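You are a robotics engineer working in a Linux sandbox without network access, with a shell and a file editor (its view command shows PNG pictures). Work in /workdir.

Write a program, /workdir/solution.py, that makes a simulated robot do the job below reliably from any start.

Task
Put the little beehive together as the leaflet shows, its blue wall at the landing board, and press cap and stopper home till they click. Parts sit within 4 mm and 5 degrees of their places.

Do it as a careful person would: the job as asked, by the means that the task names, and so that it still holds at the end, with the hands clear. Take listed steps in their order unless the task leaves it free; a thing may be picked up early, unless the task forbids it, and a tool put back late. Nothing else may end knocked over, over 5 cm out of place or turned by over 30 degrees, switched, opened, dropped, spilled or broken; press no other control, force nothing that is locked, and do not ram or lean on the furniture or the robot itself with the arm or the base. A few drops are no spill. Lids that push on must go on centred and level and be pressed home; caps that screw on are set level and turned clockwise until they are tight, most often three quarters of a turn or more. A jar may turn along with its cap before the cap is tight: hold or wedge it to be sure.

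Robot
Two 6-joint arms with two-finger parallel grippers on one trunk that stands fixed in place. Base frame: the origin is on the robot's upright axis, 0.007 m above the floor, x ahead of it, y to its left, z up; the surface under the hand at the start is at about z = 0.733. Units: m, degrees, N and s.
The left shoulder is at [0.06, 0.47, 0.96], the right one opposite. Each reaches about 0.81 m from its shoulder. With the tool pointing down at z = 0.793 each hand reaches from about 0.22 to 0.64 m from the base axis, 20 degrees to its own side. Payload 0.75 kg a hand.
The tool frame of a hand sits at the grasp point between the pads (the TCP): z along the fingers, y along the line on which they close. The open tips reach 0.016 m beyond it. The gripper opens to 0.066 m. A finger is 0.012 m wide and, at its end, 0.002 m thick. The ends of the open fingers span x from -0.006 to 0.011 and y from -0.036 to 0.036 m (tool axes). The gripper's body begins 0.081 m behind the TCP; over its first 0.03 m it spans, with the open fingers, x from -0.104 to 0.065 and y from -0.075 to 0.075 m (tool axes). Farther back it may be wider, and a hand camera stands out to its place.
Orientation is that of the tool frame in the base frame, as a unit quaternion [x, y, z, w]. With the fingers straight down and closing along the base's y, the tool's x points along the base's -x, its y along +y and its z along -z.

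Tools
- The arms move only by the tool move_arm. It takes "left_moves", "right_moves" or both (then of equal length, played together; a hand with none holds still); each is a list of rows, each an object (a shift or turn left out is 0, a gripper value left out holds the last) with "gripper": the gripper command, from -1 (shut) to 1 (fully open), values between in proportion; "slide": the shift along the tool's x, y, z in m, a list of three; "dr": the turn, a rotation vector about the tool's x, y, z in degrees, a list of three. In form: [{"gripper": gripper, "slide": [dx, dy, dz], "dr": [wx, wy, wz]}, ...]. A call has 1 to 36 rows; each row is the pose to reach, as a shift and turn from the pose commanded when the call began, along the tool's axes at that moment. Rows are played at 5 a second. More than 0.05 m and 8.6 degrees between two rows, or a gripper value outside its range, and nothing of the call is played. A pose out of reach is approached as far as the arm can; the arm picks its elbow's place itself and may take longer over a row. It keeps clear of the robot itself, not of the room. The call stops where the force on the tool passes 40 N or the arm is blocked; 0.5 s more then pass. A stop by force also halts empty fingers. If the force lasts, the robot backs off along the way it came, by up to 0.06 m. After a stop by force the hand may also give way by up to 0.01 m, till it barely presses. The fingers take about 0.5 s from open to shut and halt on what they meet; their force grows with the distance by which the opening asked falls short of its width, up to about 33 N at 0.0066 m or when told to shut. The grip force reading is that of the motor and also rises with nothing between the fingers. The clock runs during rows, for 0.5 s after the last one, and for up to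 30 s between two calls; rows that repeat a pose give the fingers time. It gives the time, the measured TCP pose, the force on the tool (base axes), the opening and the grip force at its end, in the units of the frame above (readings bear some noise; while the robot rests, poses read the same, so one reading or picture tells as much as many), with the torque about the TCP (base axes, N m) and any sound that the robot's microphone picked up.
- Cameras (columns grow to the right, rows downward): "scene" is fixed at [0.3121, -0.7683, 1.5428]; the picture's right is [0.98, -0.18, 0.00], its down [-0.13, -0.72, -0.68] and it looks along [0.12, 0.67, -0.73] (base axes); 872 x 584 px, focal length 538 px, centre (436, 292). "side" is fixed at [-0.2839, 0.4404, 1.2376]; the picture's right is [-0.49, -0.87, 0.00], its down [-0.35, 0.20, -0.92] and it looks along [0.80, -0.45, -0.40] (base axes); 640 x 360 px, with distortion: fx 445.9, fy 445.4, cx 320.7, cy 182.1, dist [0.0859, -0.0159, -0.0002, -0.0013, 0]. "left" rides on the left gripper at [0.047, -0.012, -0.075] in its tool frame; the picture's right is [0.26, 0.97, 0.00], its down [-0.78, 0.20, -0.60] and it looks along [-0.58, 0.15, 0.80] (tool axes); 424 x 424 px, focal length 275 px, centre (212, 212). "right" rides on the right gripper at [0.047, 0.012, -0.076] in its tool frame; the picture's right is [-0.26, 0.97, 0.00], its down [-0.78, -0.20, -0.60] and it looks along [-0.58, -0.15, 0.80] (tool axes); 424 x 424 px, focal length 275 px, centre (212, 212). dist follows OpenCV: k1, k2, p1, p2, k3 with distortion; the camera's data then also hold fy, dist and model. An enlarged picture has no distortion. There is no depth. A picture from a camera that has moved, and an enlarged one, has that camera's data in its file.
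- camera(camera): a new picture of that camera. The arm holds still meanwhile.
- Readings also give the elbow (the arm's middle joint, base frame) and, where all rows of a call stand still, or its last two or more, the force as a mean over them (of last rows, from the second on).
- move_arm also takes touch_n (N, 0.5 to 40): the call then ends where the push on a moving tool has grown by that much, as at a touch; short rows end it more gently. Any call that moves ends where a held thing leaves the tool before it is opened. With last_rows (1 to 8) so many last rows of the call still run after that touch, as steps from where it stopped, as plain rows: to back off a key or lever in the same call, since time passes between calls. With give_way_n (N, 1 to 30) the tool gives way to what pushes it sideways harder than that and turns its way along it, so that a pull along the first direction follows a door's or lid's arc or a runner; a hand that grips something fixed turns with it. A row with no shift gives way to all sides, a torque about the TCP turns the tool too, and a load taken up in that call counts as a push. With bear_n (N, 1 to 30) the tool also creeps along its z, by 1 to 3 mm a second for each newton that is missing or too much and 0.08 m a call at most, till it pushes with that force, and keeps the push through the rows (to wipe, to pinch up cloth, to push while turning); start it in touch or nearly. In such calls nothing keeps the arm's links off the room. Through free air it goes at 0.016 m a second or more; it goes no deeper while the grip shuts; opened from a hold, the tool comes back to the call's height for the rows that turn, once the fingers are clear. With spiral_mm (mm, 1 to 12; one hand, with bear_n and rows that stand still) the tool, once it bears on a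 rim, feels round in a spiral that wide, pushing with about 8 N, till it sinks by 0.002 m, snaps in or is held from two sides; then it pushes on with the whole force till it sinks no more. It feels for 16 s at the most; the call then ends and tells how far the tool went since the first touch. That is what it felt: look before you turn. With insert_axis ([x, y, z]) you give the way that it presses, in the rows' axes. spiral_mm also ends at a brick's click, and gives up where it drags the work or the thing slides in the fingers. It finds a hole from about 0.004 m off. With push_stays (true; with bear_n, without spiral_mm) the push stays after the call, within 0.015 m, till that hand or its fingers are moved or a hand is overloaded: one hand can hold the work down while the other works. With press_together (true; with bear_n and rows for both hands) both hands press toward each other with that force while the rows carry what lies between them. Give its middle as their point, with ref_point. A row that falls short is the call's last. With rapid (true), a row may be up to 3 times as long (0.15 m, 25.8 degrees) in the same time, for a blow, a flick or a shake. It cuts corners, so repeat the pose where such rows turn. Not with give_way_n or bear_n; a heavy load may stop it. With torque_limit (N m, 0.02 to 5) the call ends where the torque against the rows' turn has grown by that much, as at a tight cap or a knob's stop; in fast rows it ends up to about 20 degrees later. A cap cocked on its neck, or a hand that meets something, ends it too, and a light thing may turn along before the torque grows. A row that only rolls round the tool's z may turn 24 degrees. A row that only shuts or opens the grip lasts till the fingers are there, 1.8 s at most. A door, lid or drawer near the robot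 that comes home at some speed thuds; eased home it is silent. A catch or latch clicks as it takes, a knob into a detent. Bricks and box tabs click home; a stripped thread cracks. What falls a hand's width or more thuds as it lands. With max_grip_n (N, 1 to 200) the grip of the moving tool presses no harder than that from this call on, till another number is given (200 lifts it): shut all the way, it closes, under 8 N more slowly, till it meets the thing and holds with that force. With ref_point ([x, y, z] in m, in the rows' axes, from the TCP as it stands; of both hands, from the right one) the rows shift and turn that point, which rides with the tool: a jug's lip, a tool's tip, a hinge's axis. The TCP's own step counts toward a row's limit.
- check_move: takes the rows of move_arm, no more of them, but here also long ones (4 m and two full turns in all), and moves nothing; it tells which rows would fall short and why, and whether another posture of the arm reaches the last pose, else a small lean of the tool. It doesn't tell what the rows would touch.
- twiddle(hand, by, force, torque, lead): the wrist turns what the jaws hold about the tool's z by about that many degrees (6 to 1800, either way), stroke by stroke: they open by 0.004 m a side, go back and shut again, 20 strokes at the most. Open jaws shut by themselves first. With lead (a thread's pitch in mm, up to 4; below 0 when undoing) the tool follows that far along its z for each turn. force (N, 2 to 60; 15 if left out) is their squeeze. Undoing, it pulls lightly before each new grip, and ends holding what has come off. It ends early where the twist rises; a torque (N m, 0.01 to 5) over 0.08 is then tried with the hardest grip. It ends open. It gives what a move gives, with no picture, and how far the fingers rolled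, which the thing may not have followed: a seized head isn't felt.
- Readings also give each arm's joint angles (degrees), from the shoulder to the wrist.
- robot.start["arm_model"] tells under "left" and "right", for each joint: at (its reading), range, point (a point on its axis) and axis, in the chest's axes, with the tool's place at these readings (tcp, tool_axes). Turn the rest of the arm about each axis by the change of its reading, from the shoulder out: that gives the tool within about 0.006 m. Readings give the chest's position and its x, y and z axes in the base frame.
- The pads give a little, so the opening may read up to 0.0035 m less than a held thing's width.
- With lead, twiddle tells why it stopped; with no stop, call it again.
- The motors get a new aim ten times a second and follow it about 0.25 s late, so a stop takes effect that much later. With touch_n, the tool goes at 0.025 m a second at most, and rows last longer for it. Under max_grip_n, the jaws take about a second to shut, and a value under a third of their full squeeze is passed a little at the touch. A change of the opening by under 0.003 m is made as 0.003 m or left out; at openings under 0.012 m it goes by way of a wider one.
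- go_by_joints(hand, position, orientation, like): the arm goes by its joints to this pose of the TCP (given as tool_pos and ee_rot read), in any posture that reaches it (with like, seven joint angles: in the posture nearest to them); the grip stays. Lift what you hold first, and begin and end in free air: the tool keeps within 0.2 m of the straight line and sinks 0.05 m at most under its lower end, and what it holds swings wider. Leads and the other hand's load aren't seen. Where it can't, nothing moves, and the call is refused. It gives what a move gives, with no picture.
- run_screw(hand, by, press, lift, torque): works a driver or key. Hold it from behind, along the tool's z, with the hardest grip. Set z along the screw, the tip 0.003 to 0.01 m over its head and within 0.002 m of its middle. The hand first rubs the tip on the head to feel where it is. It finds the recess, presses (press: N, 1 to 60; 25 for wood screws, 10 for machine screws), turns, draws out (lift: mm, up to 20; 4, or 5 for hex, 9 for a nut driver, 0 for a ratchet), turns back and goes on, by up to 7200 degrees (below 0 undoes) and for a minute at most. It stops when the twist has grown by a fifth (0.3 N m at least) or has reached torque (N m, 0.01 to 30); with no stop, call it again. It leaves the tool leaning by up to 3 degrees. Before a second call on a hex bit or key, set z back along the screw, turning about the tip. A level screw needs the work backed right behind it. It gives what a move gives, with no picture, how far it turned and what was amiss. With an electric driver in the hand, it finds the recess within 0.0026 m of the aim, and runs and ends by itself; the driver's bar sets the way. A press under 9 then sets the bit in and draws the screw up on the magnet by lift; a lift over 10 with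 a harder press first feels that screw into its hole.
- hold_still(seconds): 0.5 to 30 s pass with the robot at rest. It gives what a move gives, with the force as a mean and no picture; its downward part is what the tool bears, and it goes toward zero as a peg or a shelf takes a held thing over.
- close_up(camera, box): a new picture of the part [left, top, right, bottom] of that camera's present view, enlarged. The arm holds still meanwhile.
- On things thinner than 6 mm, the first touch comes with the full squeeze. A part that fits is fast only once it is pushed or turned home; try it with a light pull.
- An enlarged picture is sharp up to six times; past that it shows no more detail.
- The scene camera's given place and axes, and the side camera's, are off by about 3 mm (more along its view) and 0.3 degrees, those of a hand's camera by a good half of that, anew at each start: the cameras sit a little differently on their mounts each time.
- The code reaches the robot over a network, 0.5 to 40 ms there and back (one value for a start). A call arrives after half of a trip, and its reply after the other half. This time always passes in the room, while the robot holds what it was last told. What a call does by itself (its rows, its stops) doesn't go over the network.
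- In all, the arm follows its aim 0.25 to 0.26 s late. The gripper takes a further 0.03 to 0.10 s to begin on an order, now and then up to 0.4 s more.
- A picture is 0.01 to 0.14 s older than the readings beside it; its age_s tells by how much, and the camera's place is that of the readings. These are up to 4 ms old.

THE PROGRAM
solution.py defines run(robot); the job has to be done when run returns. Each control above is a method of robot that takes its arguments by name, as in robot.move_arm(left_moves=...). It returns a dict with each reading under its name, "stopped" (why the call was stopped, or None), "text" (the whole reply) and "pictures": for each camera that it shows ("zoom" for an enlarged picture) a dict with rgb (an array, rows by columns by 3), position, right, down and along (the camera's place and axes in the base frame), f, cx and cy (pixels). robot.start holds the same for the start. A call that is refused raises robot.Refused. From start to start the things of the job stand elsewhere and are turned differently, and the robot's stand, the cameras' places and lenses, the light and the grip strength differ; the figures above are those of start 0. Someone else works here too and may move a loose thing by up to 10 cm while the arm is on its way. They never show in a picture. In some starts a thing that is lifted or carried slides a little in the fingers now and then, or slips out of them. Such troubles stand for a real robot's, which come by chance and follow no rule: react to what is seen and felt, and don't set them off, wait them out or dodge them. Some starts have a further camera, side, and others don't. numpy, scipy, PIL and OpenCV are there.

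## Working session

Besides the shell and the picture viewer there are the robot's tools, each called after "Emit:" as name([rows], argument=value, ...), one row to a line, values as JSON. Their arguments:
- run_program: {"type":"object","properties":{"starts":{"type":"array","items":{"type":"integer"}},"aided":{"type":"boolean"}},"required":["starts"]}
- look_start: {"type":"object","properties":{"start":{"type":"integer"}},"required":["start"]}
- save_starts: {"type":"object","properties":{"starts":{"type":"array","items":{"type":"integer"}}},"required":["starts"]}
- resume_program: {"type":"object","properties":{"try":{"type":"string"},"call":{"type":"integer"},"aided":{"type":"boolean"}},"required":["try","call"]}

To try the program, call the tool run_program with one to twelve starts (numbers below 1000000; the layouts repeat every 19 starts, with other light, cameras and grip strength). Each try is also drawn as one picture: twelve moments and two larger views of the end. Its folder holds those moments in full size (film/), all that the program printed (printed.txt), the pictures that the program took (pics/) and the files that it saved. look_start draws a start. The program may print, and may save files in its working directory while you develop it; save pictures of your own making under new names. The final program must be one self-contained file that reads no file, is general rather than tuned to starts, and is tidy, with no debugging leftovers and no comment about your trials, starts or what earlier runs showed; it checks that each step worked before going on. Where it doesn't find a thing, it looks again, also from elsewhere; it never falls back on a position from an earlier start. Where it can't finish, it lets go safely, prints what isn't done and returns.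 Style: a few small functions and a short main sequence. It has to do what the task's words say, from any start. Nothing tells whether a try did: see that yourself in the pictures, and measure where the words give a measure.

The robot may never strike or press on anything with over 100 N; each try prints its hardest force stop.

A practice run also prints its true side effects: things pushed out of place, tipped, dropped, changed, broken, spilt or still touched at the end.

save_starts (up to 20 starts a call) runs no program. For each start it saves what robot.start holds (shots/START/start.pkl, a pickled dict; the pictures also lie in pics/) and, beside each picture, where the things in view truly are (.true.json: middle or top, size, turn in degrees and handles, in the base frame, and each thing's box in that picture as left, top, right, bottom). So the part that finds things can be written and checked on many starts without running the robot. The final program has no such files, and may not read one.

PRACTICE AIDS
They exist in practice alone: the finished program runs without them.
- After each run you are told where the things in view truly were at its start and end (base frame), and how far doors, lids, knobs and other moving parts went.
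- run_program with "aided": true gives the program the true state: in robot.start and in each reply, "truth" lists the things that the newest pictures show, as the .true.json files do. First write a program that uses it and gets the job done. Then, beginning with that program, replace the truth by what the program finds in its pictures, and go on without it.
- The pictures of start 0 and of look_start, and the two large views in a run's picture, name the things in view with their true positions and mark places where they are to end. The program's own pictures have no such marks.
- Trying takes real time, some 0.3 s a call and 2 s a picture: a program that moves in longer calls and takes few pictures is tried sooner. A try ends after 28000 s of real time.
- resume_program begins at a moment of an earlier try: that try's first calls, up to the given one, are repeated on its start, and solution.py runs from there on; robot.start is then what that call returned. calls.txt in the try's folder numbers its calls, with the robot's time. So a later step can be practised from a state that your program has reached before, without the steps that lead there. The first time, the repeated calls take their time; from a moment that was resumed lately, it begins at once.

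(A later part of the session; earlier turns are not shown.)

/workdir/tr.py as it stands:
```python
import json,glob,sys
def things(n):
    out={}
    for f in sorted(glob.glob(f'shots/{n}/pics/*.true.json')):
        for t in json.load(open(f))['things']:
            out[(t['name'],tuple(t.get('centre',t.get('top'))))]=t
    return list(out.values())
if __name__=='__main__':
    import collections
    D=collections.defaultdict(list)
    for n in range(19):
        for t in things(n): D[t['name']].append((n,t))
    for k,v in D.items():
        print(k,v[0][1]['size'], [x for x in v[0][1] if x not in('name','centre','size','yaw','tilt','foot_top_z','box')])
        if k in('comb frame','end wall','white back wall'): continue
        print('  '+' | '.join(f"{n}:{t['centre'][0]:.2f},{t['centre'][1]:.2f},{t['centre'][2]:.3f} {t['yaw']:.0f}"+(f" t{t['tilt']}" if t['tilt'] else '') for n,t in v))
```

```bash
cd /workdir && cat src/k_dragging.py exp/devkit.py exp/sk.py t5.py t7.py lb.py par
```

```text
# ---------------------------------------------------------------- drawing things within reach

DRAGGING = {  # the reach of the friction under a thing and how far the hand trails its command (mm)
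    "floor": (115, 13), "wall rack": (90, 13), "roof": (120, 5)}
OUT_OF_REACH = 25


def wrists(tools):
    return tools[..., :3, 3] - HAND_LENGTH * tools[..., :3, 2]


@functools.cache
def placing_needs(place):
    """Where over the floor a wrist may be to set a part in, and at what cost."""
    part, grasps = Body(place.name, SHAPES[place.name], np.eye(4)), grasps_of(place.name)
    hive = [Body("floor", SHAPES["floor"], np.eye(4))]
    hive += [Body(done.name, SHAPES[done.name], done.seats[0]) for done in LEAFLET[:LEAFLET.index(place)]]
    hands, options = np.array([hand_balls(width + 5) for width in grasps.width]), []
    for seat in place.seats[:2]:
        cost = slant_cost(part, grasps.T, seat) + nearness_cost(placed(shift(z=place.drop) @ seat @ grasps.T, hands), hive)
        options.append(np.c_[wrists(shift(z=place.entry + HOVER) @ seat @ grasps.T), cost][cost < 10])
    return np.unique(np.vstack(options).round(3), axis=0)


def picking_needs(bench, part, ground):
    """Where over its ground a wrist may be to pick a part up, and at what cost."""
    grasps, options = grasps_of(part.name), []
    hands = np.array([hand_balls(width + 10) for width in grasps.width])
    for degrees, price in leans(part):
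        tools = part.T @ grasps.askew(degrees)
        cost = nearness_cost(placed(tools, hands), [bench.table, *(b for b in bench.group(ground) if b is not part)])
        cost += 2 * price + twist_cost(part, grasps.T, tools) + 4 * (1 + tools[:, 2, 2]) ** 2
        options.append(np.c_[wrists(inv(ground.T) @ shift(z=LIFT) @ tools), cost][cost < OUT_OF_REACH])
    return np.unique(np.vstack(options).round(3), axis=0)


def reach_cost(bench, needs, poses):
    """For each pose of a ground, how hard it is for the arms to meet all these needs."""
    shoulders = np.array([arm.shoulder for arm in bench.arms]) - poses[:, None, :3, 3]
    shoulders, total = np.float32(shoulders @ poses[:, :3, :3]), 0
    for options in map(np.float32, needs):
        at = options[:, :3]
        span = np.sqrt((shoulders ** 2).sum(2)[..., None] + (at ** 2).sum(1) - 2 * shoulders @ at.T)
        cost = options[:, 3] + (np.clip(span - 0.545, 0, 0.05) / 0.028) ** 2 + (span > 0.594) * (OUT_OF_REACH + 300 * (span - 0.594))
        total += cost.min((1, 2))
    return total


def drag_grips(bench, ground):
    """The best grip of each arm at each place by which a thing can be dragged: cost, arm, part, hold and width."""
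    grips = {}
    for part in bench.group(ground):
        for arm in bench.arms if part.name in ("floor", "roof") or ground.name == "wall rack" != part.name else ():
            grasps, (costs, lean) = grasps_of(part.name), pick_costs(bench, arm, part, lift=0)
            for k in np.argsort(costs)[:np.isfinite(costs).sum()]:
                if part is ground or grasps.at[k][2, 3] < 30 * MM:  # a wall that is drawn by its top climbs out of its slot
                    grips.setdefault((arm, part, *grasps.at[k][:3, 3]), (costs[k], arm, part, grasps.askew(lean[k])[k], grasps.width[k]))
    return sorted(grips.values(), key=first)[:6]


def trail(ground, handles, steps):
    """The poses (way, step) of a thing that is drawn by a point of it, on each of several ways."""
    middle = apply(ground.T, ground.shape.middle)[:2] @ [1, 1j]
    hand = handles[:, :2] @ [1, 1j]
    lever, turned, poses = hand - middle, np.zeros(len(hand)), []
    for step in steps.T:
        swing = (lever.conj() * step).imag / ((DRAGGING[ground.name][0] * MM) ** 2 + np.abs(lever) ** 2)
        hand, lever, turned = hand + step, lever * np.exp(1j * swing), turned + swing
        origin = hand - lever - middle * np.exp(1j * turned)
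        M = np.tile(np.eye(4), (len(hand), 1, 1))
        M[:, :3, :3], M[:, 0, 3], M[:, 1, 3] = about("z", turned), origin.real, origin.imag
        poses.append(M @ ground.T)
    return np.stack(poses, 1)


def off_the_mat(bench):
    """A map of where the table ends, or where something stands that is no part of the job."""
    known = bench.mat | np.any([footprint(body.shape, [body.T]) for body in bench.resting()], 0)
    return cv2.morphologyEx(np.uint8(known), cv2.MORPH_CLOSE, cv2.getStructuringElement(cv2.MORPH_ELLIPSE, (35, 35))) == 0


def plan_drag(bench, ground, merit, movable):
    """The best of many ways to drag a thing: its grip, poses and the loose things in the way; None if none gains."""
    grips, random, count = drag_grips(bench, ground), np.random.default_rng(0), 3000
    if not grips:
        return None
    choice = random.integers(len(grips), size=count)
    holds = np.array([inv(ground.T) @ part.T @ hold for _, _, part, hold, _ in grips])[choice]
    bend = random.uniform(-2.2, 2.2, (count, 1)) * np.clip((np.arange(20) - random.uniform(1, 12, (count, 1))) / 3, 0, 1)
    poses = trail(ground, apply(ground.T, holds[:, :3] @ np.r_[PINCH * MM, 1]),
                  15 * MM * np.exp(1j * (random.uniform(0, 2 * np.pi, (count, 1)) + bend)))
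    shoulders = np.array([grip[1].shoulder for grip in grips])[choice, None]
    blocked = np.linalg.norm(wrists(poses @ holds[:, None]) - shoulders, axis=2) > 0.597
    cost = 2 + 0.5 * np.array([grip[0] for grip in grips])[choice, None] + 0.15 * np.arange(20)
    rim = GROUND[np.abs(distances(footprint(ground.shape, [ground.T])) + 4) < 0.1]
    rim = rim[np.unique(rim // (16 * MM), axis=0, return_index=True)[1]] + ground.T[:3, 3] * UP
    passed = cells(placed(np.float32(poses @ inv(ground.T)), np.float32(np.pad(rim, ((0, 0), (0, 1))))))
    in_the_way = {}
    for body in [None, *(body for body in bench.resting(*bench.group(ground)) if not body.base)]:
        away = distances(footprint(body.shape, [body.T]) if body else off_the_mat(bench))
        gap, at_first = away[passed].min(2), away[cells(rim)].min()
        struck = np.maximum.accumulate(gap < np.minimum(at_first - 4 + np.arange(20), 16), 1)
        if body in movable:
            in_the_way[body] = struck | (gap < min(at_first - 4, 40 if body.shape.radius < 0.1 else 0)) | (at_first < 0)
            cost += in_the_way[body] * (1 + 25 * body.shape.radius)
        else:
            blocked |= struck
    free = ~np.maximum.accumulate(blocked, 1)
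    cost[~free] = np.inf
    cost[free] += merit(poses[free])
    for way in np.argsort(cost.min(1))[:60]:
        last = cost[way].argmin()
        if cost[way, last] > merit(ground.T[None])[0]:
            break
        arm, loose = grips[choice[way]][1], [body for body, struck in in_the_way.items() if struck[way, last]]
        postures = backward(arm.shoulder, poses[way, :last + 1] @ holds[way])
        spare = room(arm.balls(postures, 30), bench.obstacles(*bench.group(ground), *loose))
        if np.isfinite(strain(postures)).all() and spare.min() > 8 * MM:
            log('   drag plan', ground.name, 'cost %.1f merit %.1f from %.1f' % (cost[way, last], merit(poses[way, last][None])[0], merit(ground.T[None])[0]), offset(ground.T, poses[way, last])[[0, 1, 5]] * SC[[0, 1, 5]], last + 1, [b.name for b in loose])
            return grips[choice[way]][1:], poses[way, :last + 1], loose
    return None


def drag(bench, ground, grip, poses):
    """Pinches a thing and draws it over the mat, the wrist turning along with it."""
    arm, part, hold, width = grip
    moves = poses @ inv(ground.T)
    park(bench, bench.other(arm))
    pinch(bench, arm, part, hold, width)
    tools = np.array([arm.T, *(moves @ arm.T)])
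    leads = unit(np.diff(tools[:, :3] @ np.r_[PINCH * MM, 1], axis=0)) * DRAGGING[ground.name][1] * MM
    ahead = [arm.T, *(pose(lead) @ T for lead, T in zip(leads, tools[1:]))]
    arm.follow([arm.joints_for(T) for a, b in zip(ahead, ahead[1:]) for T in line(a, b, 8, 4)], free=False)
    arm.follow([arm.q], free=False)
    short = (apply(arm.T, PINCH * MM) - apply(tools[-1], PINCH * MM)) * [1, 1, 0]
    log('   dragged, short', short * 1e3, 'gap', arm.gap)
    for body in bench.group(ground):
        body.T = pose(short) @ moves[-1] @ body.T
    let_go(bench, arm, part)
    confirm(bench, ground, scale=6)


def set_aside(bench, part, swept):
    """Puts a loose thing down on the bare mat, clear of the swept area."""
    taken = np.any([footprint(body.shape, [body.T]) for body in bench.resting(part)], 0)
    spare = np.minimum(np.minimum(distances(swept) - 10, distances(taken)), distances(off_the_mat(bench)) + 10)
    resting = max(lying(part.shape), key=lambda T: T[2, :3] @ part.T[2, :3])
    turned = [turn("z", heading(part.T @ inv(resting)) + yaw) @ resting for yaw in (0, -30, 30, -60, 60, -90, 90)]
    spots = GROUND[::4, ::4][spare[::4, ::4] > 20] + bench.table.T[:3, 3]
    seats = (np.array([pose(spot) for spot in spots])[:, None] @ turned).reshape(-1, 4, 4)
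    gap = spare[cells(placed(seats, part.shape.balls))].min(1)
    arm = min(bench.arms, key=lambda arm: pick_costs(bench, arm, part)[0].min())
    middles = (seats @ np.r_[part.shape.middle, 1])[:, :2]
    cost = (np.abs(np.linalg.norm(middles - arm.shoulder[:2], axis=1) - 0.42) / 0.12) ** 3
    cost += np.linalg.norm(middles - part.middle[:2], axis=1) / 0.2 + (np.maximum(60 - gap, 0) / 25) ** 2
    best = [k for k in np.argsort(cost) if gap[k] > 12][:72:3]
    if not best:
        raise Trouble(f"there is no room for the {part.name}")
    place = Place(part.name, seats[best], entry=10)
    put_down(bench, fetch(bench, part, place), place)


def bring(bench, ground, merit):
    """Drags a thing, in as many pulls as are of use, to where its pose has the least cost."""
    for _ in range(4):
        if merit(ground.T[None])[0] < 3:
            break
        movable = [body for body in bench.resting(ground) if not body.base and body.name in PINCHES and body.name != "floor"
                   and min(pick_costs(bench, arm, body)[0].min() for arm in bench.arms) < 5]
        plan = plan_drag(bench, ground, merit, movable)
        if plan is None:
            break
        grip, poses, loose = plan
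        for part in sorted(loose, key=lambda body: -body.shape.radius):
            set_aside(bench, part, footprint(ground.shape, poses))
        drag(bench, ground, grip, poses)


def within_reach(bench, place, part):
    """Sees to it that the arms get to the hive's empty places and to the next part."""
    if place is LEAFLET[0]:
        bring(bench, place.base, functools.partial(reach_cost, bench, [placing_needs(later) for later in LEAFLET]))
    ground = part.base or part
    if ground in bench.arms or ground.name not in ("wall rack", "roof"):
        return
    stock = bench.group(ground)[1:] or [part]
    needs = [picking_needs(bench, body, ground) for body in stock]
    weight = 0 if ground is part else 1 if len(stock) > 1 else 30
    bring(bench, ground, lambda poses: reach_cost(bench, needs, poses) + weight * straying_cost(ground, poses))


def straying_cost(body, poses):
    """The cost of leaving a thing that is no part of the hive away from where it stood."""
    away = np.linalg.norm((poses - body.home) @ np.r_[body.shape.middle, 1], axis=1) / (30 * MM)
    turned = np.linalg.norm((poses - body.home)[:, :2, 0], axis=1) / (18 * DEG)
    excess = np.maximum(np.maximum(away, turned) - 1, 0)
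    return np.minimum(12 * excess, 4) + 0.3 * excess
import pickle,time,os,sys,traceback
np.set_printoptions(precision=1,suppress=True,linewidth=220)
SC=np.array([1e3]*3+[1/DEG]*3)
_T0=time.time()
def log(*a):
    with open('log.txt','a') as f: print(f'[{PX.n if PX else 0} {time.time()-_T0:.0f}]',*a,file=f)
PX=None
class Proxy:
    def __init__(s,r,n=0): s.r=r; s.start=r.start; s.Refused=r.Refused; s.n=n; s.last=r.start
    def __getattr__(s,k):
        if k.startswith('__'): raise AttributeError(k)
        def f(**kw):
            s.n+=1; o=getattr(s.r,k)(**kw)
            if 'clock' in o: s.last=o
            extra=[l for l in o['text'].split('\n') if l and not l.startswith(('clock','left_','right_','chest','left joints','right joints'))]
            if extra and k not in('camera','close_up'): log(k,extra)
            return o
        return f
NAMES={'hive floor':'floor','blue front wall':'blue wall','white back wall':'white wall','end wall':'end wall','yellow entrance slide':'yellow slide','green vent slide':'green slide','comb frame':'frame','black feeder':'feeder','sugar slab':'slab','crown board':'crown board','queen cage':'cage','hive roof':'roof'}
def from_truth(bench,TT):
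    B=[]
    for t in TT:
        n=NAMES[t['name']]; S=SHAPES[n]
        B.append(Body(n,S,pose(t['centre'])@turn('z',t['yaw'])@turn('x',-90 if t['tilt']==90 else t['tilt'])@pose(-S.middle)))
    g=lambda n:[b for b in B if b.name==n][0]
    wr=Body('wall rack',SHAPES['wall rack'],g('blue wall').T@shift(z=-6)); fr=Body('frame rack',SHAPES['frame rack'],g('slab').T@shift(z=-6))
    bench.table.T=shift(z=g('floor').T[2,3]/MM)
    for b in B:
        if 'wall' in b.name: b.base=wr
        if b.name in('frame','slab','feeder') and b.T[2,3]>bench.table.T[2,3]+0.003: b.base=fr
    bench.bodies=B+[wr,fr]
def overlay(view,bodies,others=(),k=1,spacing=4):
    im=cv2.resize(view.rgb,None,fx=k,fy=k,interpolation=cv2.INTER_CUBIC)
    px=visible_edges(view,bodies,others,spacing)[1]
    for p in (px+0.5)*k-0.5: cv2.circle(im,(int(p[0]*16),int(p[1]*16)),8,(255,0,255),-1,cv2.LINE_AA,4)
    return im
_shoot,_look=Bench.shoot,Bench.look
SHOTS=[]
def shoot_(s,*a,**k):
    v=_shoot(s,*a,**k); SHOTS.append(v); return v
def slim(v): return dict(rgb=cv2.imencode('.png',v.rgb)[1],T=v.T,f=v.f,c=v.centre)
def look_(s,part,*a,**k):
    SHOTS.clear(); b4={o:o.T for o in s.arms}; P={b:b.T for b in s.bodies}; t=time.process_time()
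    sup=_look(s,part,*a,**k)
    log('look',part.name,'%.2f/%d'%sup[part],'moved',offset(P[part],part.T)*SC,*[f'{o.side} {offset(b4[o],o.T)*SC}' for o in s.arms if np.abs(offset(b4[o],o.T)*SC).max()>0.5],len(SHOTS),'views','all %.2f'%(sum(a*n for a,n in sup.values())/max(1,sum(n for a,n in sup.values()))),'cpu %.1f'%(time.process_time()-t))
    rb=[b for arm in s.arms for b in arm.bodies()]
    pickle.dump(dict(views=[slim(v) for v in SHOTS],bodies=[(b.name,b.T,P[b]) for b in s.bodies],part=s.bodies.index(part),robot=[(b.name,b.T) for b in rb],truth=PX.last.get('truth')),open(f'look{PX.n:04d}.pkl','wb'))
    return sup
Bench.shoot,Bench.look=shoot_,look_
_settle=Arm.settle
def settle_(s,T,*a,**k):
    n=PX.n; r=_settle(s,T,*a,**k); log('settle',s.side,PX.n-n,'calls miss %.2f'%r,offset(s.T,T)*SC); return r
Arm.settle=settle_
class _P(pickle.Pickler):
    def persistent_id(s,o):
        if isinstance(o,Proxy): return 'robot'
        if isinstance(o,Shape): return next((k for k,v in {**SHAPES,'TABLE':TABLE}.items() if v is o))
        if isinstance(o,type) and globals().get(o.__name__) is o: return 'class '+o.__name__
class _U(pickle.Unpickler):
    def persistent_load(s,k): return PX if k=='robot' else globals()[k[6:]] if k.startswith('class ') else {**SHAPES,'TABLE':TABLE}[k]
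def snap(bench,tag=''):
    log('SNAP',tag,'call',PX.n,'clock',PX.last['clock']); _P(open(f'snap{PX.n:04d}.pkl','wb')).dump((PX.n,bench))
def begin(robot,resume=None):
    global PX
    PX=Proxy(robot)
    if resume:
        PX.n,bench=_U(open(resume,'rb')).load(); return bench
    return Bench(PX)
def state(arm,tag,T=None): log(tag,arm.side,'gap %.1f'%arm.gap,'F',arm.force,'grip',PX.last[arm.side+'_grasp_force'],'' if T is None else offset(arm.T,T)*SC)
_find=Search.go_on
def find(s,owner,view):
    t=time.process_time(); m=_find(s,owner,view); b=s.body
    log('find',b.name,owner.side,m,'%.2f'%s.merit,b.middle*1e3,'%.0f'%heading(b.T),'tilt %.0f'%(np.arccos(np.clip(b.T[2,2],-1,1))/DEG),'cpu %.1f'%(time.process_time()-t)); return m
Search.go_on=find
_glance=Bench.glance
def dump(s,P=None,part=0):
    rb=[b for arm in s.arms for b in arm.bodies()]
    pickle.dump(dict(views=[slim(v) for v in SHOTS],bodies=[(b.name,b.T,(P or {}).get(b,b.T)) for b in s.bodies],part=part,robot=[(b.name,b.T) for b in rb],truth=PX.last.get('truth')),open(f'look{PX.n:04d}.pkl','wb'))
def glance_(s,o):
    SHOTS.clear(); b4=getattr(o,'T',None); v=_glance(s,o)
    log('glance',o.side,'' if b4 is None else offset(b4,o.T)*SC); dump(s); return v
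Bench.glance=glance_
def _wrap(name,fmt):
    f=globals()[name]
    def g(*a,**k):
        log(name.upper(),*fmt(*a,**k)); return f(*a,**k)
    globals()[name]=g
def _gd(G): return f'at {apply(G,PINCH*MM)*1e3} z {G[:3,2]} y {G[:3,1]}'
_wrap('pinch',lambda b,arm,part,G,w:(arm.side,part.name,_gd(G),w,'q',backward(arm.shoulder,part.T@G)/DEG))
_wrap('seize',lambda arm,part,at:(arm.side,'gap %.1f'%arm.gap))
_wrap('set_in',lambda b,arm,pl:(arm.side,pl.name,_gd(arm.hold)))
def lay_truth(bench):
    from_truth(bench,PX.start['truth']); F=pickle.load(open('/workdir/v/floors.pkl','rb')); n=min(F,key=lambda k:np.linalg.norm(F[k]-bench.named('floor')[0].middle))
    for k,T in pickle.load(open('/workdir/v/lay.pkl','rb'))[n].items(): bench.bodies.append(Body(k,SHAPES[k],T))
_follow=Arm.follow
def follow_(s,postures,gap=None,free=True):
    d=dict(side=s.side,q0=s.q.copy(),aim0=s.aim,postures=np.array(postures),bands=s.friction.bands.copy(),free=free,held=s.held and s.held.name,sh=s.shoulder)
    r=_follow(s,postures,gap,free)
    d.update(n=PX.n,q1=s.q.copy(),aim=s.aim,ja=PX.last.get(s.side+'_joint angles'),F=s.force)
    with open('follow.pkl','ab') as f: pickle.dump(d,f)
    return r
Arm.follow=follow_
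RES='/workdir/runs/017_start9/snap0784.pkl'
ONLY=range(14,17)
def run(robot):
    bench=begin(robot,RES) if RES else prepare(robot)
    fl=bench.named('floor')[0]
    for i,place in enumerate(LEAFLET):
        place.base=fl
        if i not in ONLY: continue
        for attempt in range(3):
            try:
                if attempt: take_stock(bench)
                part=max([b for b in bench.named(place.name) if b.base is not fl],key=lambda b:b.T[0,3]+(b.base in bench.arms))
                within_reach(bench,place,part)
                arm=fetch(bench,part,place); snap(bench,'fetched '+place.name)
                set_in(bench,arm,place); snap(bench,f'done {i} '+place.name); break
            except Trouble as e:
                log('TROUBLE',e); snap(bench,'trouble')
                if 'reach' in str(e): break
                if 'floor' not in str(e): return
"""offline drag planning with teleports"""
from tm import *
import dev
G=dev.__dict__; O=[]
G['log']=lambda *a:O.append(' '.join(map(str,a[1:])))
def drag_(bench,ground,grip,poses):
    M=poses[-1]@inv(ground.T); O[-1]+=f' {grip[0].side}'
    for b in bench.group(ground): b.T=M@b.T
def fetch_(bench,part,place):
    on=onward_costs(bench,part,place,0); c={a:pick_costs(bench,a,part)[0]+on[a] for a in bench.arms}; a=min(c,key=lambda a:c[a].min()); k=c[a].argmin(); g=grasps_of(part.name)
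    O[-1]+=f' [{c[a][k]:.0f}]'; part.T=place.poses()[place_costs(bench,a,part,place,g.T[k:k+1],g.width[k:k+1])[1][0]]
G.update(drag=drag_,fetch=fetch_,put_down=lambda *a:0)
np.set_printoptions(precision=0)
for n in map(int,sys.argv[1:]):
    bench=bench_of(n); fl=bench.named('floor')[0]; O.clear(); t=time.time(); o=[]
    for c in('scene','left','right'): bench.chart(View(bench.robot.start['pictures'][c]))
    bench.mat|=footprint(Shape([Solid(np.vstack([apply(b.T,b.shape.corners) for b in bench.bodies])/MM,'mat')]),[np.eye(4)])
    for place in LEAFLET:
        place.base=fl
        c=[b for b in bench.named(place.name) if b.base is not fl]
        if not c: continue
        part=max(c,key=lambda b:b.T[0,3])
        try: within_reach(bench,place,part)
        except Trouble as e: O.append(str(e))
        if place is LEAFLET[0]: Image.fromarray(topmap(bench,n)).save(f'v/m{n:02d}.png')
        pk=min(pick_costs(bench,a,part)[0].min() for a in bench.arms)
        on=onward_costs(bench,part,place,0); pl=min(c.min() for c in on.values())
        if pk>4 or pl>4: o.append(f"{place.name[:5]} {pk:.0f}>{pl:.0f}")
        part.T=place.poses()[0]; part.base=fl
    print(n,'%.0fs'%(time.time()-t),'d %.2f'%min(np.linalg.norm((fl.T[:3,3]-a.shoulder)[:2]) for a in bench.arms),' | '.join(o),*['\n    '+x for x in O])
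"""offline survey"""
from rp import *
_g=Search.go_on; Body.merit=0; Body.k=0
def g(s,*a): r=_g(s,*a); s.body.merit=s.merit; s.body.k+=1; return r
Search.go_on=g
for n in map(int,sys.argv[1:]):
    if not glob.glob(f'runs/*_start{95+n}/data.pkl'): continue
    r=Replay(n); bench=Bench(r); TR=r.truth(); t=time.time()
    survey(bench); o=[]; fl=bench.named('floor')[0]
    d=np.mean([bench.named(k)[0].middle-TR[k].middle for k in('floor','roof','crown board','frame rack')],0)
    for b in TR.values(): b.T=pose(d)@b.T
    for b in bench.bodies:
        if not b.merit: continue
        e=err(b,TR[b.name]) if b.name not in('cap','stopper','holder') else (0,0)
        o.append('%s %d'%(b.name[:3]+'*'*bool(b.base)+str(b.k)*(b.k>2),100*b.merit)+(' (%.0fmm %.0fd)'%e if e[0]>4 or e[1]>3 else ''))
    print(n,'%.0fs'%(time.time()-t),r.shots,np.int32(d/MM),*[np.int32((a.shoulder-a.origin-d)/MM) for a in bench.arms],'|'.join(o),[g[0].name for g in bench.lost])
    pickle.dump(([(b.name,b.T,b.base and bench.bodies.index(b.base)) for b in bench.bodies],bench.mat,bench.table.T,bench.lens.T,[a.errors for a in bench.arms]),open(f'v/sv{n}.pkl','wb'))
"""offline bench of a layout"""
from dev import *
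from mock import Mock
LAY=pickle.load(open('/workdir/v/lay.pkl','rb'))
def bench_of(n):
    r=Mock(n,globals()); bench=Bench(r); B=truebodies(things(n),True); bench.bodies=B
    bench.table.T=shift(z=bench.named('floor')[0].T[2,3]/MM)
    for k,T in LAY[n].items(): B.append(Body(k,SHAPES[k],T))
    for b in B:
        if 'wall' in b.name and b.name!='wall rack': b.base=bench.named('wall rack')[0]
        if b.name in('frame','slab','feeder') and b.T[2,3]>bench.table.T[2,3]+0.003 and bench.named('frame rack'): b.base=bench.named('frame rack')[0]
    return bench
#!/bin/bash
# par script.py : all 19 layouts on two cpus
export OMP_NUM_THREADS=1 OPENBLAS_NUM_THREADS=1
python3 $1 0 1 2 3 4 5 6 7 8 9 > /tmp/a.txt 2>&1 & python3 $1 10 11 12 13 14 15 16 17 18 > /tmp/b.txt 2>&1; wait; cat /tmp/a.txt /tmp/b.txt
```

```bash
cd /workdir && grep -n "^def \|^class \|^    def \|^[A-Z_, ]* = " src/a_geometry.py src/c_vision.py src/d_kinematics.py | cut -c1-170; cat tm.py rp.py; ls v/sv*.pkl | wc -l
```

```text
src/a_geometry.py:15:MM = 0.001
src/a_geometry.py:16:DEG = np.pi / 180
src/a_geometry.py:17:UP = np.array([0.0, 0.0, 1.0])
src/a_geometry.py:21:class Trouble(Exception):
src/a_geometry.py:27:def pose(position=(0, 0, 0), rotation=None):
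src/a_geometry.py:28:    T = np.eye(4)
src/a_geometry.py:35:def shift(x=0.0, y=0.0, z=0.0):
src/a_geometry.py:40:def turn(axis, degrees):
src/a_geometry.py:42:    T = np.eye(4)
src/a_geometry.py:49:def inv(T):
src/a_geometry.py:53:def apply(T, points):
src/a_geometry.py:57:def rotvec(R):
src/a_geometry.py:61:def motion(twist, pivot):
src/a_geometry.py:63:    R = cv2.Rodrigues(np.asarray(twist[3:], float))[0]
src/a_geometry.py:67:def offset(A, B):
src/a_geometry.py:72:def nudged(T, twist):
src/a_geometry.py:76:def apart(A, B):
src/a_geometry.py:82:def line(A, B, mm, degrees):
src/a_geometry.py:88:def unit(v):
src/a_geometry.py:92:def heading(T):
src/a_geometry.py:96:def grid(x, y, z):
src/a_geometry.py:100:def around(points, reach):
src/a_geometry.py:108:class Solid:
src/a_geometry.py:111:    def __init__(self, corners, paint):
src/a_geometry.py:116:    def edge_points(self, step=1.5 * MM):
src/a_geometry.py:129:def box(x, y, z, paint, bevel=0.0):
src/a_geometry.py:137:def disc(radius, z, paint, x=0.0, bevel=0.0, taper=0.0):
src/a_geometry.py:144:class Shape:
src/a_geometry.py:147:    def __init__(self, solids):
src/a_geometry.py:161:class Body:
src/a_geometry.py:164:    def __init__(self, name, shape, T, base=None):
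src/a_geometry.py:168:    def middle(self):
src/a_geometry.py:172:    def corners(self):
src/a_geometry.py:176:def move(group, T):
src/a_geometry.py:178:    M = T @ inv(group[0].T)
src/c_vision.py:3:def tones(rgb):
src/c_vision.py:9:class View:
src/c_vision.py:12:    def __init__(self, picture, T=None, limbs=()):
src/c_vision.py:22:    def limbs(self):
src/c_vision.py:25:    def project(self, points):
src/c_vision.py:29:    def rays(self, pixels):
src/c_vision.py:34:    def shows(self, pixels, border=0):
src/c_vision.py:37:    def sample(self, pixels):
src/c_vision.py:40:    def paints(self, pixels):
src/c_vision.py:49:def trace(view, pixels, bodies):
src/c_vision.py:74:def facing_edges(view, body, spacing):
src/c_vision.py:87:def visible_edges(view, bodies, others, spacing):
src/c_vision.py:104:def likeness(tone, paint):
src/c_vision.py:109:def edge_peaks(view, pixels, across, paint, own, reach, count=5):
src/c_vision.py:129:def spread(mm, degrees, frame=None):
src/c_vision.py:135:class Play:
src/c_vision.py:138:    def __init__(self, members, basis, pivot=None):
src/c_vision.py:143:    def set(self, amount):
src/c_vision.py:144:        M = motion(self.basis @ amount, self.pivot) @ inv(motion(self.basis @ self.amount, self.pivot))
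src/c_vision.py:150:def edge_evidence(view, bodies, plays, others, limit, spacing):
src/c_vision.py:160:    J = np.hstack(columns)
src/c_vision.py:168:def best_amounts(J, place, weight, blur, reach, current, draws):
src/c_vision.py:173:    def pull(steps, width):
src/c_vision.py:177:    def merit(steps, width):
src/c_vision.py:195:def fit(views, bodies, plays, others=(), limits=(36, 12, 5), spacing=7):
src/d_kinematics.py:3:UPPER_ARM, FOREARM, HAND_LENGTH, CRANK = 0.3059, 0.3, 0.1998, 11.31 * DEG
src/d_kinematics.py:4:LIMITS = np.array([[-175, -104, 11.31, -175, -105, -175], [175, 70, 178, 175, 126, 175]]) * DEG
src/d_kinematics.py:5:STIFFNESS = np.array([150, 265, 230, 45, 50, 15])  # N m per radian
src/d_kinematics.py:8:def about(axis, angles):
src/d_kinematics.py:11:    R = np.broadcast_to(np.eye(3), np.shape(angles) + (3, 3)).copy()
src/d_kinematics.py:18:def forward(shoulder, q):
src/d_kinematics.py:25:    T = np.broadcast_to(np.eye(4), q.shape[1:] + (4, 4)).copy()
src/d_kinematics.py:31:def backward(shoulder, T):
src/d_kinematics.py:39:    R = np.swapaxes(about("z", q0) @ about("y", q1 + bend + CRANK), -1, -2) @ T[..., :3, :3]
src/d_kinematics.py:44:def jacobian(shoulder, q):
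src/d_kinematics.py:45:    T = forward(shoulder, np.vstack([q, q + 1e-5 * np.eye(6)]))[0]
src/d_kinematics.py:49:def strain(q):
src/d_kinematics.py:62:def finger_tip(sign, half_gap, paint):
src/d_kinematics.py:67:def finger_root(sign, half_gap):
src/d_kinematics.py:72:OPEN_FINGERS = Shape([part for s in (-1, 1) for part in (finger_tip(s, 33, "black"), finger_root(s, 33))])
src/d_kinematics.py:73:FINGERS = {s: Shape([finger_tip(s, 0, "robot"), finger_root(s, 0)]) for s in (-1, 1)}
src/d_kinematics.py:74:PALM = Shape([box(18, 76, (-100, -73), "robot"), box((-38, 22), 40, (-225, -100), "robot"),
src/d_kinematics.py:76:LINK = Shape([box(30, 30, (-30, 330), "robot")])
src/d_kinematics.py:77:PINCH = np.array([3.0, 0.0, 15.0])
src/d_kinematics.py:78:FINGER_BALLS = np.array([(x, y, z, r) for z, r, y, xs in (
src/d_kinematics.py:82:PALM_BALLS = np.array([(0, y, -87, 24) for y in range(-63, 64, 21)] + [
src/d_kinematics.py:87:def hand_balls(gap):
src/d_kinematics.py:93:def placed(T, balls):
src/d_kinematics.py:99:def arm_balls(shoulder, q, hand):
src/d_kinematics.py:107:def room(balls, bodies, enough=0.05):
src/d_kinematics.py:123:def room_between(a, b):
from lb import *
import os
S=330
def P(p): p=np.atleast_2d(p); return np.int32(np.c_[(0.65-p[:,1])*S,(0.95-p[:,0])*S])
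def topmap(bench,n,extra=()):
    x,y=np.mgrid[0.95:0.1:-1/S,0.65:-0.95:-1/S]; G=np.dstack([x,y,x*0+bench.table.T[2,3]])
    im=cv2.remap(bench.lens.rgb,bench.lens.project(G)[0].astype(np.float32),None,cv2.INTER_LINEAR)
    for b in [*bench.bodies,*extra]:
        if not b.base: cv2.polylines(im,[cv2.convexHull(P(apply(b.T,b.shape.corners)))],True,(255,255,0) if b in extra else (255,0,255),1)
    for a in bench.arms:
        for r in (0.5,0.6): cv2.circle(im,tuple(P(a.shoulder)[0].tolist()),int(r*S),(0,255,255),1)
    cv2.putText(im,str(n),(5,20),0,0.7,(255,255,255),2); return im
if __name__=='__main__':
    os.remove('v/a.jpg'); mont([topmap(bench_of(int(n)),n) for n in sys.argv[1:]],'v/a.jpg',3,1)
"""offline replay of survey data"""
from dev import *
import dev,os
G=dev.__dict__; LAY=pickle.load(open('/workdir/v/lay.pkl','rb'))
dec=lambda p:{**p,'rgb':cv2.imdecode(p['rgb'],1)}
class Replay:
    def __init__(s,n):
        s.start,s.D=pickle.load(open(glob.glob(f'/workdir/runs/*_start{95+n}/data.pkl')[0],'rb')); s.start['pictures']={k:dec(p) for k,p in s.start['pictures'].items()}; s.n=n; s.shots=0
    def goto(s,bench,k):
        d=s.D[k]; s.k=k
        for a in bench.arms: a.note(d['reading'])
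        s.pic=p=dec(d['pic']); s.K=K=4 if d['side']=='scene' else 3; s.big=cv2.resize(p['rgb'],None,fx=K,fy=K,interpolation=cv2.INTER_CUBIC)
        for t in map(dec,d['tiles']):
            a=p['f']*K/t['f']; M=np.array([[a,0,p['cx']*K-.5-a*(t['cx']-.5)],[0,a,p['cy']*K-.5-a*(t['cy']-.5)]])
            cv2.warpAffine(t['rgb'],M,s.big.shape[1::-1],s.big,cv2.INTER_LINEAR,cv2.BORDER_TRANSPARENT)
        return {'scene':bench,'left':bench.arms[0],'right':bench.arms[1]}[d['side']]
    def camera(s,camera): return dict(pictures={camera:s.pic})
    def close_up(s,camera,box):
        p=s.pic; h,w=p['rgb'].shape[:2]; l,t,r,b=box; z=min(w/(r-l),h/(b-t)); s.shots+=1
        im=cv2.resize(s.big[t*s.K:b*s.K,l*s.K:r*s.K],None,fx=z/s.K,fy=z/s.K,interpolation=cv2.INTER_AREA if z<s.K else cv2.INTER_CUBIC)
        return dict(pictures={'zoom':{**p,'rgb':im,'f':p['f']*z,'cx':(p['cx']-l)*z,'cy':(p['cy']-t)*z}})
    def truth(s):
        B={b.name:b for b in truebodies(s.start['truth'],True)}
        for k,T in LAY[s.n].items(): B[k]=Body(k,SHAPES[k],T)
        return B
def outl(bench):
    for k in range(7): yield bench.robot.goto(bench,k)
G['outlooks']=outl
SYM={'roof':2,'feeder':2,'holder':2,'cage':0,'stopper':0,'cap':0}
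def err(b,t):
    k=SYM.get(b.name,1); d=np.linalg.norm(b.middle-t.middle)/MM
    return d,(np.arccos(np.clip(b.T[:3,2]@t.T[:3,2],-1,1))/DEG if k==0 else min(apart(b.T@turn('z',360*j/k),t.T)[1] for j in range(k)))
19
```

View /workdir/start0/pics/000_scene.png

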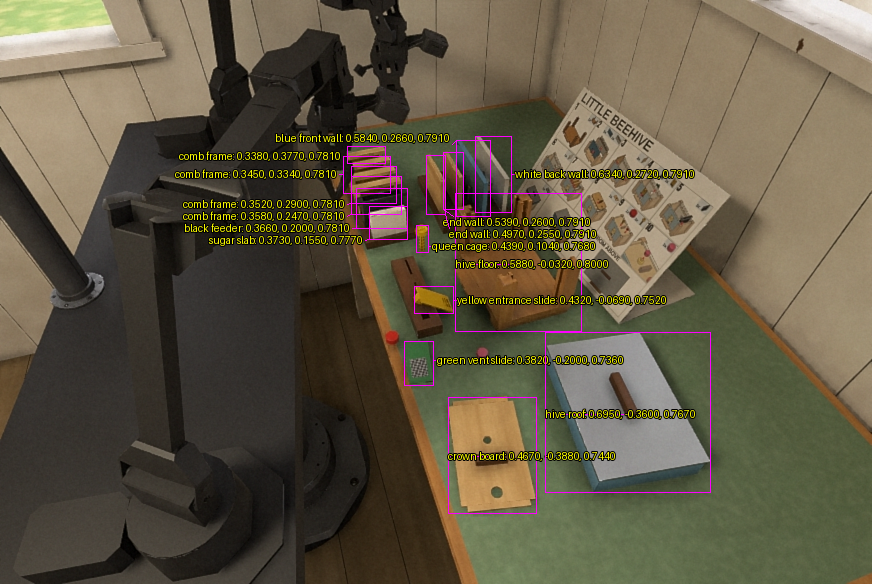

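```bash
cd /workdir && cat mock.py dev.py | head -90; sed -n 49,127p src/d_kinematics.py; sed -n 144,180p src/a_geometry.py
```

```text
"""kinematic stand-in for the robot: python3 mock.py START [real-look]  (runs solution.py in /tmp/mock)"""
import sys,os,pickle,numpy as np
from scipy.spatial.transform import Rotation
from tr import things
class Mock:
    class Refused(Exception): pass
    def __init__(s,n,G):
        s.G=G; s.start=pickle.load(open(f'/workdir/shots/{n}/start.pkl','rb')); s.start['truth']=things(n); s.st={k:v for k,v in s.start.items() if k!='pictures'}
        s.aim={h:G['pose'](s.st[h+'_tool_pos'],Rotation.from_quat(s.st[h+'_ee_rot']).as_matrix()) for h in('left','right')}; s.width={'left':0,'right':0}
    def reply(s,**k): return {**s.st,'stopped':None,'text':'',**k}
    def move_arm(s,**k):
        G=s.G
        for h in('left','right'):
            rows=k.get(h+'_moves')
            if not rows: continue
            assert len(rows)<=36; A=P=s.aim[h]
            for r in rows:
                N=A@G['pose'](r.get('slide',(0,0,0)),Rotation.from_rotvec(r.get('dr',(0,0,0)),degrees=True).as_matrix()); d=G['apart'](P,N); assert d[0]<=50 and d[1]<=8.6,d; P=N
                if 'gripper' in r: s.st[h+'_finger_gap']=max(0.033*(1+r['gripper']),s.width[h])
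            s.aim[h]=P; s.st[h+'_tool_pos']=P[:3,3].copy(); s.st[h+'_ee_rot']=Rotation.from_matrix(P[:3,:3]).as_quat(); s.st['clock']+=0.5+0.2*len(rows)
        return s.reply(text='click' if os.environ.get('CLICK') else '')
    def hold_still(s,seconds): return s.reply()
    def camera(s,camera): return s.reply(pictures={camera:s.start['pictures'][camera]})
    def close_up(s,camera,box):
        h,w=s.start['pictures'][camera]['rgb'].shape[:2]; assert 0<=box[0]<box[2]<=w and 0<=box[1]<box[3]<=h,box
        return dict(stopped=None,text='',pictures={'zoom':s.start['pictures'][camera]})
if __name__=='__main__':
    G={'__name__':'sol'}; exec(compile(open('solution.py').read(),'solution.py','exec'),G)
    r=Mock(int(sys.argv[1]),G); d=f'/tmp/mock{sys.argv[1]}'; os.makedirs(d,exist_ok=True); os.chdir(d); os.system('rm -f *')
    if len(sys.argv)<3: G['fit']=lambda v,b,*a,**k:{x:(0.5,200) for x in b}
    if 'pinch' in G:
        _p=G['pinch']
        def p(b,arm,part,g,w): r.width[arm.side]=(w-0.7)/1e3; return _p(b,arm,part,g,w)
        G['pinch']=p
    G['run'](r); print(open('log.txt').read()[-3000:])
import glob,json,pickle,time,sys
for _f in sorted(glob.glob('/workdir/src/*.py')): exec(compile(open(_f).read(),_f,'exec'))
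from PIL import Image
from mont import mont
from tr import things
np.set_printoptions(precision=2,suppress=True,linewidth=200)
def loadpic(f):
    f=f.replace('.png','');p=json.load(open(f+'.json'));p['rgb']=np.array(Image.open(f+'.png').convert('RGB'));return p
def overlay(view,bodies,others=(),k=1,spacing=3):
    im=cv2.resize(view.rgb,None,fx=k,fy=k,interpolation=cv2.INTER_CUBIC)
    px=visible_edges(view,bodies,others,spacing)[1]
    for p in (px+0.5)*k-0.5: cv2.circle(im,(int(p[0]*16),int(p[1]*16)),8,(255,0,255),-1,cv2.LINE_AA,4)
    return im
def rectify(view,T,axes,level,ur,vr,s=8,grid=5,gain=1.0):
    """plane picture: axes like 'xy' (u right, v up), third coordinate = level (mm)"""
    i,j=['xyz'.index(a) for a in axes];k=3-i-j
    u=np.arange(ur[0],ur[1],1/s);v=np.arange(vr[1],vr[0],-1/s)
    P=np.zeros((len(v),len(u),3));P[...,i]=u[None];P[...,j]=v[:,None];P[...,k]=level
    px=view.project(apply(T,P*MM))[0].astype(np.float32)
    im=cv2.remap(view.rgb,px,None,cv2.INTER_CUBIC); im=np.clip(im*gain,0,255).astype(np.uint8)
    for a in range(int(np.ceil(ur[0]/grid))*grid,int(ur[1]),grid):
        x=int(round((a-ur[0])*s))
        for b in range(int(np.ceil(vr[0]/grid))*grid,int(vr[1]),grid):
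            y=int(round((vr[1]-b)*s)); cv2.drawMarker(im,(x,y),(0,255,255),cv2.MARKER_CROSS,5 if a%(2*grid)==0 and b%(2*grid)==0 else 2)
            if b%(2*grid)==0: cv2.putText(im,str(b),(0,y+4),0,0.4,(255,255,255),1)
        if a%(2*grid)==0: cv2.putText(im,str(a),(x-9,10),0,0.4,(255,255,255),1)
    return im
def truepose(t,shape):
    T=pose(t['centre'])@turn('z',t['yaw'])@pose(-shape.middle); return T
NAMES={'hive floor':'floor','blue front wall':'blue wall','white back wall':'white wall','end wall':'end wall','yellow entrance slide':'yellow slide','green vent slide':'green slide','comb frame':'frame','black feeder':'feeder','sugar slab':'slab','crown board':'crown board','queen cage':'cage','hive roof':'roof'}
SC=np.array([1e3]*3+[1/DEG]*3)
def truebodies(TT,slides=False):
    B=[]
    for t in TT:
        n=NAMES[t['name']]
        if 'slide' in n:
            if slides: B.append(Body(n,SHAPES[n],pose(t['centre'])@turn('z',t['yaw'])@turn('x',-90 if t['tilt']==90 else t['tilt'])@pose(-SHAPES[n].middle)))
            continue
        B.append(Body(n,SHAPES[n],truepose(t,SHAPES[n])))
        if n=='blue wall': B.append(Body('wall rack',SHAPES['wall rack'],B[-1].T@shift(z=-6)))
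        if n=='slab': B.append(Body('frame rack',SHAPES['frame rack'],B[-1].T@shift(z=-6)))
    return B
def strain(q):
    """How awkward postures are; infinite for those that the arm cannot or should not take."""
    d = q / DEG
    allowed = (((q > LIMITS[0] + 3 * DEG) & (q < LIMITS[1] - 3 * DEG)).all(-1) & (d[..., 2] > 29)
               & (d[..., 2] < 162) & (d[..., 4] > 15) & (np.abs(d[..., 3]) < 135) & (np.abs(d[..., 0]) < 110))
    cost = ((np.maximum(55 - d[..., 2], 0) / 20) ** 2 + (np.maximum(35 - d[..., 4], 0) / 15) ** 2
            + (np.maximum(d[..., 1] - 60, 0) / 6) ** 2 + (np.maximum(d[..., 4] - 112, 0) / 8) ** 2
            + (np.maximum(np.abs(d[..., 5]) - 155, 0) / 12) ** 2 + (d[..., 3] / 200) ** 2 + (d[..., 5] / 400) ** 2)
    return np.where(allowed, cost, np.inf)


# ---------------------------------------------------------------- the robot's own shape (millimetres)

def finger_tip(sign, half_gap, paint):
    sections = ((16.5, (-1.9, 8.0), (0, 1.3)), (-27.5, (-17.6, 16.8), (4.3, 21.1)))
    return Solid([(x, sign * (half_gap + y), z) for z, xs, ys in sections for x in xs for y in ys], paint)


def finger_root(sign, half_gap):
    sections = ((-27, (-18, 17), (4, 21.5)), (-45, (-24, 28), (5, 25)), (-72, (-20, 22), (5, 25)))
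    return Solid([(x, sign * (half_gap + y), z) for z, xs, ys in sections for x in xs for y in ys], "robot")


OPEN_FINGERS = Shape([part for s in (-1, 1) for part in (finger_tip(s, 33, "black"), finger_root(s, 33))])
FINGERS = {s: Shape([finger_tip(s, 0, "robot"), finger_root(s, 0)]) for s in (-1, 1)}
PALM = Shape([box(18, 76, (-100, -73), "robot"), box((-38, 22), 40, (-225, -100), "robot"),
              box((18, 65), 22, (-95, -70), "robot"), box((-114, -38), 25, (-135, -90), "robot")])
LINK = Shape([box(30, 30, (-30, 330), "robot")])
PINCH = np.array([3.0, 0.0, 15.0])
FINGER_BALLS = np.array([(x, y, z, r) for z, r, y, xs in (
    (15, 1.5, 0.9, (-0.5, 6.5)), (10, 2, 2.4, (-2, 7)), (4, 3, 4.1, (-3.5, 2, 7.5)), (-3, 4, 6, (-5, 1.5, 8)),
    (-11, 6, 8.2, (-6, 1, 8)), (-21, 8, 11, (-8, 8)), (-33, 11, 13.5, (-10, 10)), (-47, 13, 15, (-14, 0, 16)),
    (-64, 14, 15, (-9, 9))) for x in xs])
PALM_BALLS = np.array([(0, y, -87, 24) for y in range(-63, 64, 21)] + [
    (32, 0, -86, 22), (52, -11, -82, 18), (52, 11, -82, 18), (-10, 0, -120, 42), (-8, 0, -160, 48), (0, 0, -200, 52),
    (-55, 0, -118, 24), (-82, -8, -114, 27), (-82, 8, -114, 27), (-97, -8, -108, 26), (-97, 8, -108, 26)])


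def hand_balls(gap):
    """Balls (x, y, z, radius) that cover the hand, in the tool frame."""
    finger = FINGER_BALLS + [0, gap / 2, 0, 0]
    return np.vstack([finger, finger * [1, -1, 1, 1], PALM_BALLS]) * MM


def placed(T, balls):
    """Balls carried to each of a stack of poses."""
    centres = balls[..., :3] @ np.swapaxes(T[..., :3, :3], -1, -2) + T[..., None, :3, 3]
    return np.concatenate([centres, np.broadcast_to(balls[..., 3:], centres.shape[:-1] + (1,))], -1)


def arm_balls(shoulder, q, hand):
    """Balls that cover the whole arm, for a stack of postures."""
    T, elbow, wrist = forward(shoulder, q)
    share = np.linspace(0, 0.85, 6)[:, None]
    links = np.concatenate([elbow[:, None] + share * (end - elbow)[:, None] for end in (wrist, shoulder)], 1)
    return np.concatenate([placed(T, hand), np.concatenate([links, np.full_like(links[..., :1], 0.045)], -1)], 1)


def room(balls, bodies, enough=0.05):
    """For each set of balls, the least distance to the bodies."""
    flat = balls.reshape(-1, 4)
    least = np.full(len(flat), enough)
    for body in bodies:
        shape = body.shape
        local = (flat[:, :3] - body.T[:3, 3]) @ body.T[:3, :3]
        near = np.nonzero((np.abs(local - shape.middle) - (shape.high - shape.middle)).max(1) < flat[:, 3] + enough)[0]
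        local, radius, best = local[near], flat[near, 3], least[near]
        for middle, half in shape.blocks if len(near) else ():
            d = np.abs(local - middle) - half
            best = np.minimum(best, np.linalg.norm(np.maximum(d, 0), axis=1) + np.minimum(d.max(1), 0) - radius)
        least[near] = best
    return least.reshape(balls.shape[:-1]).min(-1)


def room_between(a, b):
    """The least distance between sets of balls."""
    p, q = a[..., :3], b[..., :3]
    square = (p * p).sum(-1)[..., :, None] + (q * q).sum(-1)[..., None, :] - 2 * p @ np.swapaxes(q, -1, -2)
    return (np.sqrt(np.abs(square)) - a[..., :, None, 3] - b[..., None, :, 3]).min((-1, -2))
class Shape:
    """A rigid set of solids."""

    def __init__(self, solids):
        self.solids = solids
        self.corners = np.vstack([s.corners for s in solids])
        self.low, self.high = self.corners.min(0), self.corners.max(0)
        self.middle, self.radius = (self.low + self.high) / 2, np.linalg.norm(self.high - self.low) / 2
        self.edges = np.vstack([s.edge_points() for s in solids])
        self.rank = np.arange(len(self.edges)) * 0.618034 % 1
        self.blocks = [((s.corners.max(0) + s.corners.min(0)) / 2, np.ptp(s.corners, axis=0) / 2) for s in solids]
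        points = np.vstack([self.corners, self.edges[:, :3]])
        points = points[np.argsort(-np.linalg.norm((points - self.middle) / (self.high - self.low), axis=1))]
        points = points[np.unique(np.floor((points - self.middle) / (14 * MM)), axis=0, return_index=True)[1]]
        self.balls = np.c_[points, np.zeros(len(points))]


class Body:
    """A shape at a pose in the base frame; its base is the body or the arm that bears it."""

    def __init__(self, name, shape, T, base=None):
        self.name, self.shape, self.T, self.base, self.home = name, shape, T, base, T

    @property
    def middle(self):
        return apply(self.T, self.shape.middle)

    @property
    def corners(self):
        return apply(self.T, self.shape.corners)


def move(group, T):
    """Gives the first body this pose, and takes the others along."""
    M = T @ inv(group[0].T)
    for body in group:
        body.T = M @ body.T
```

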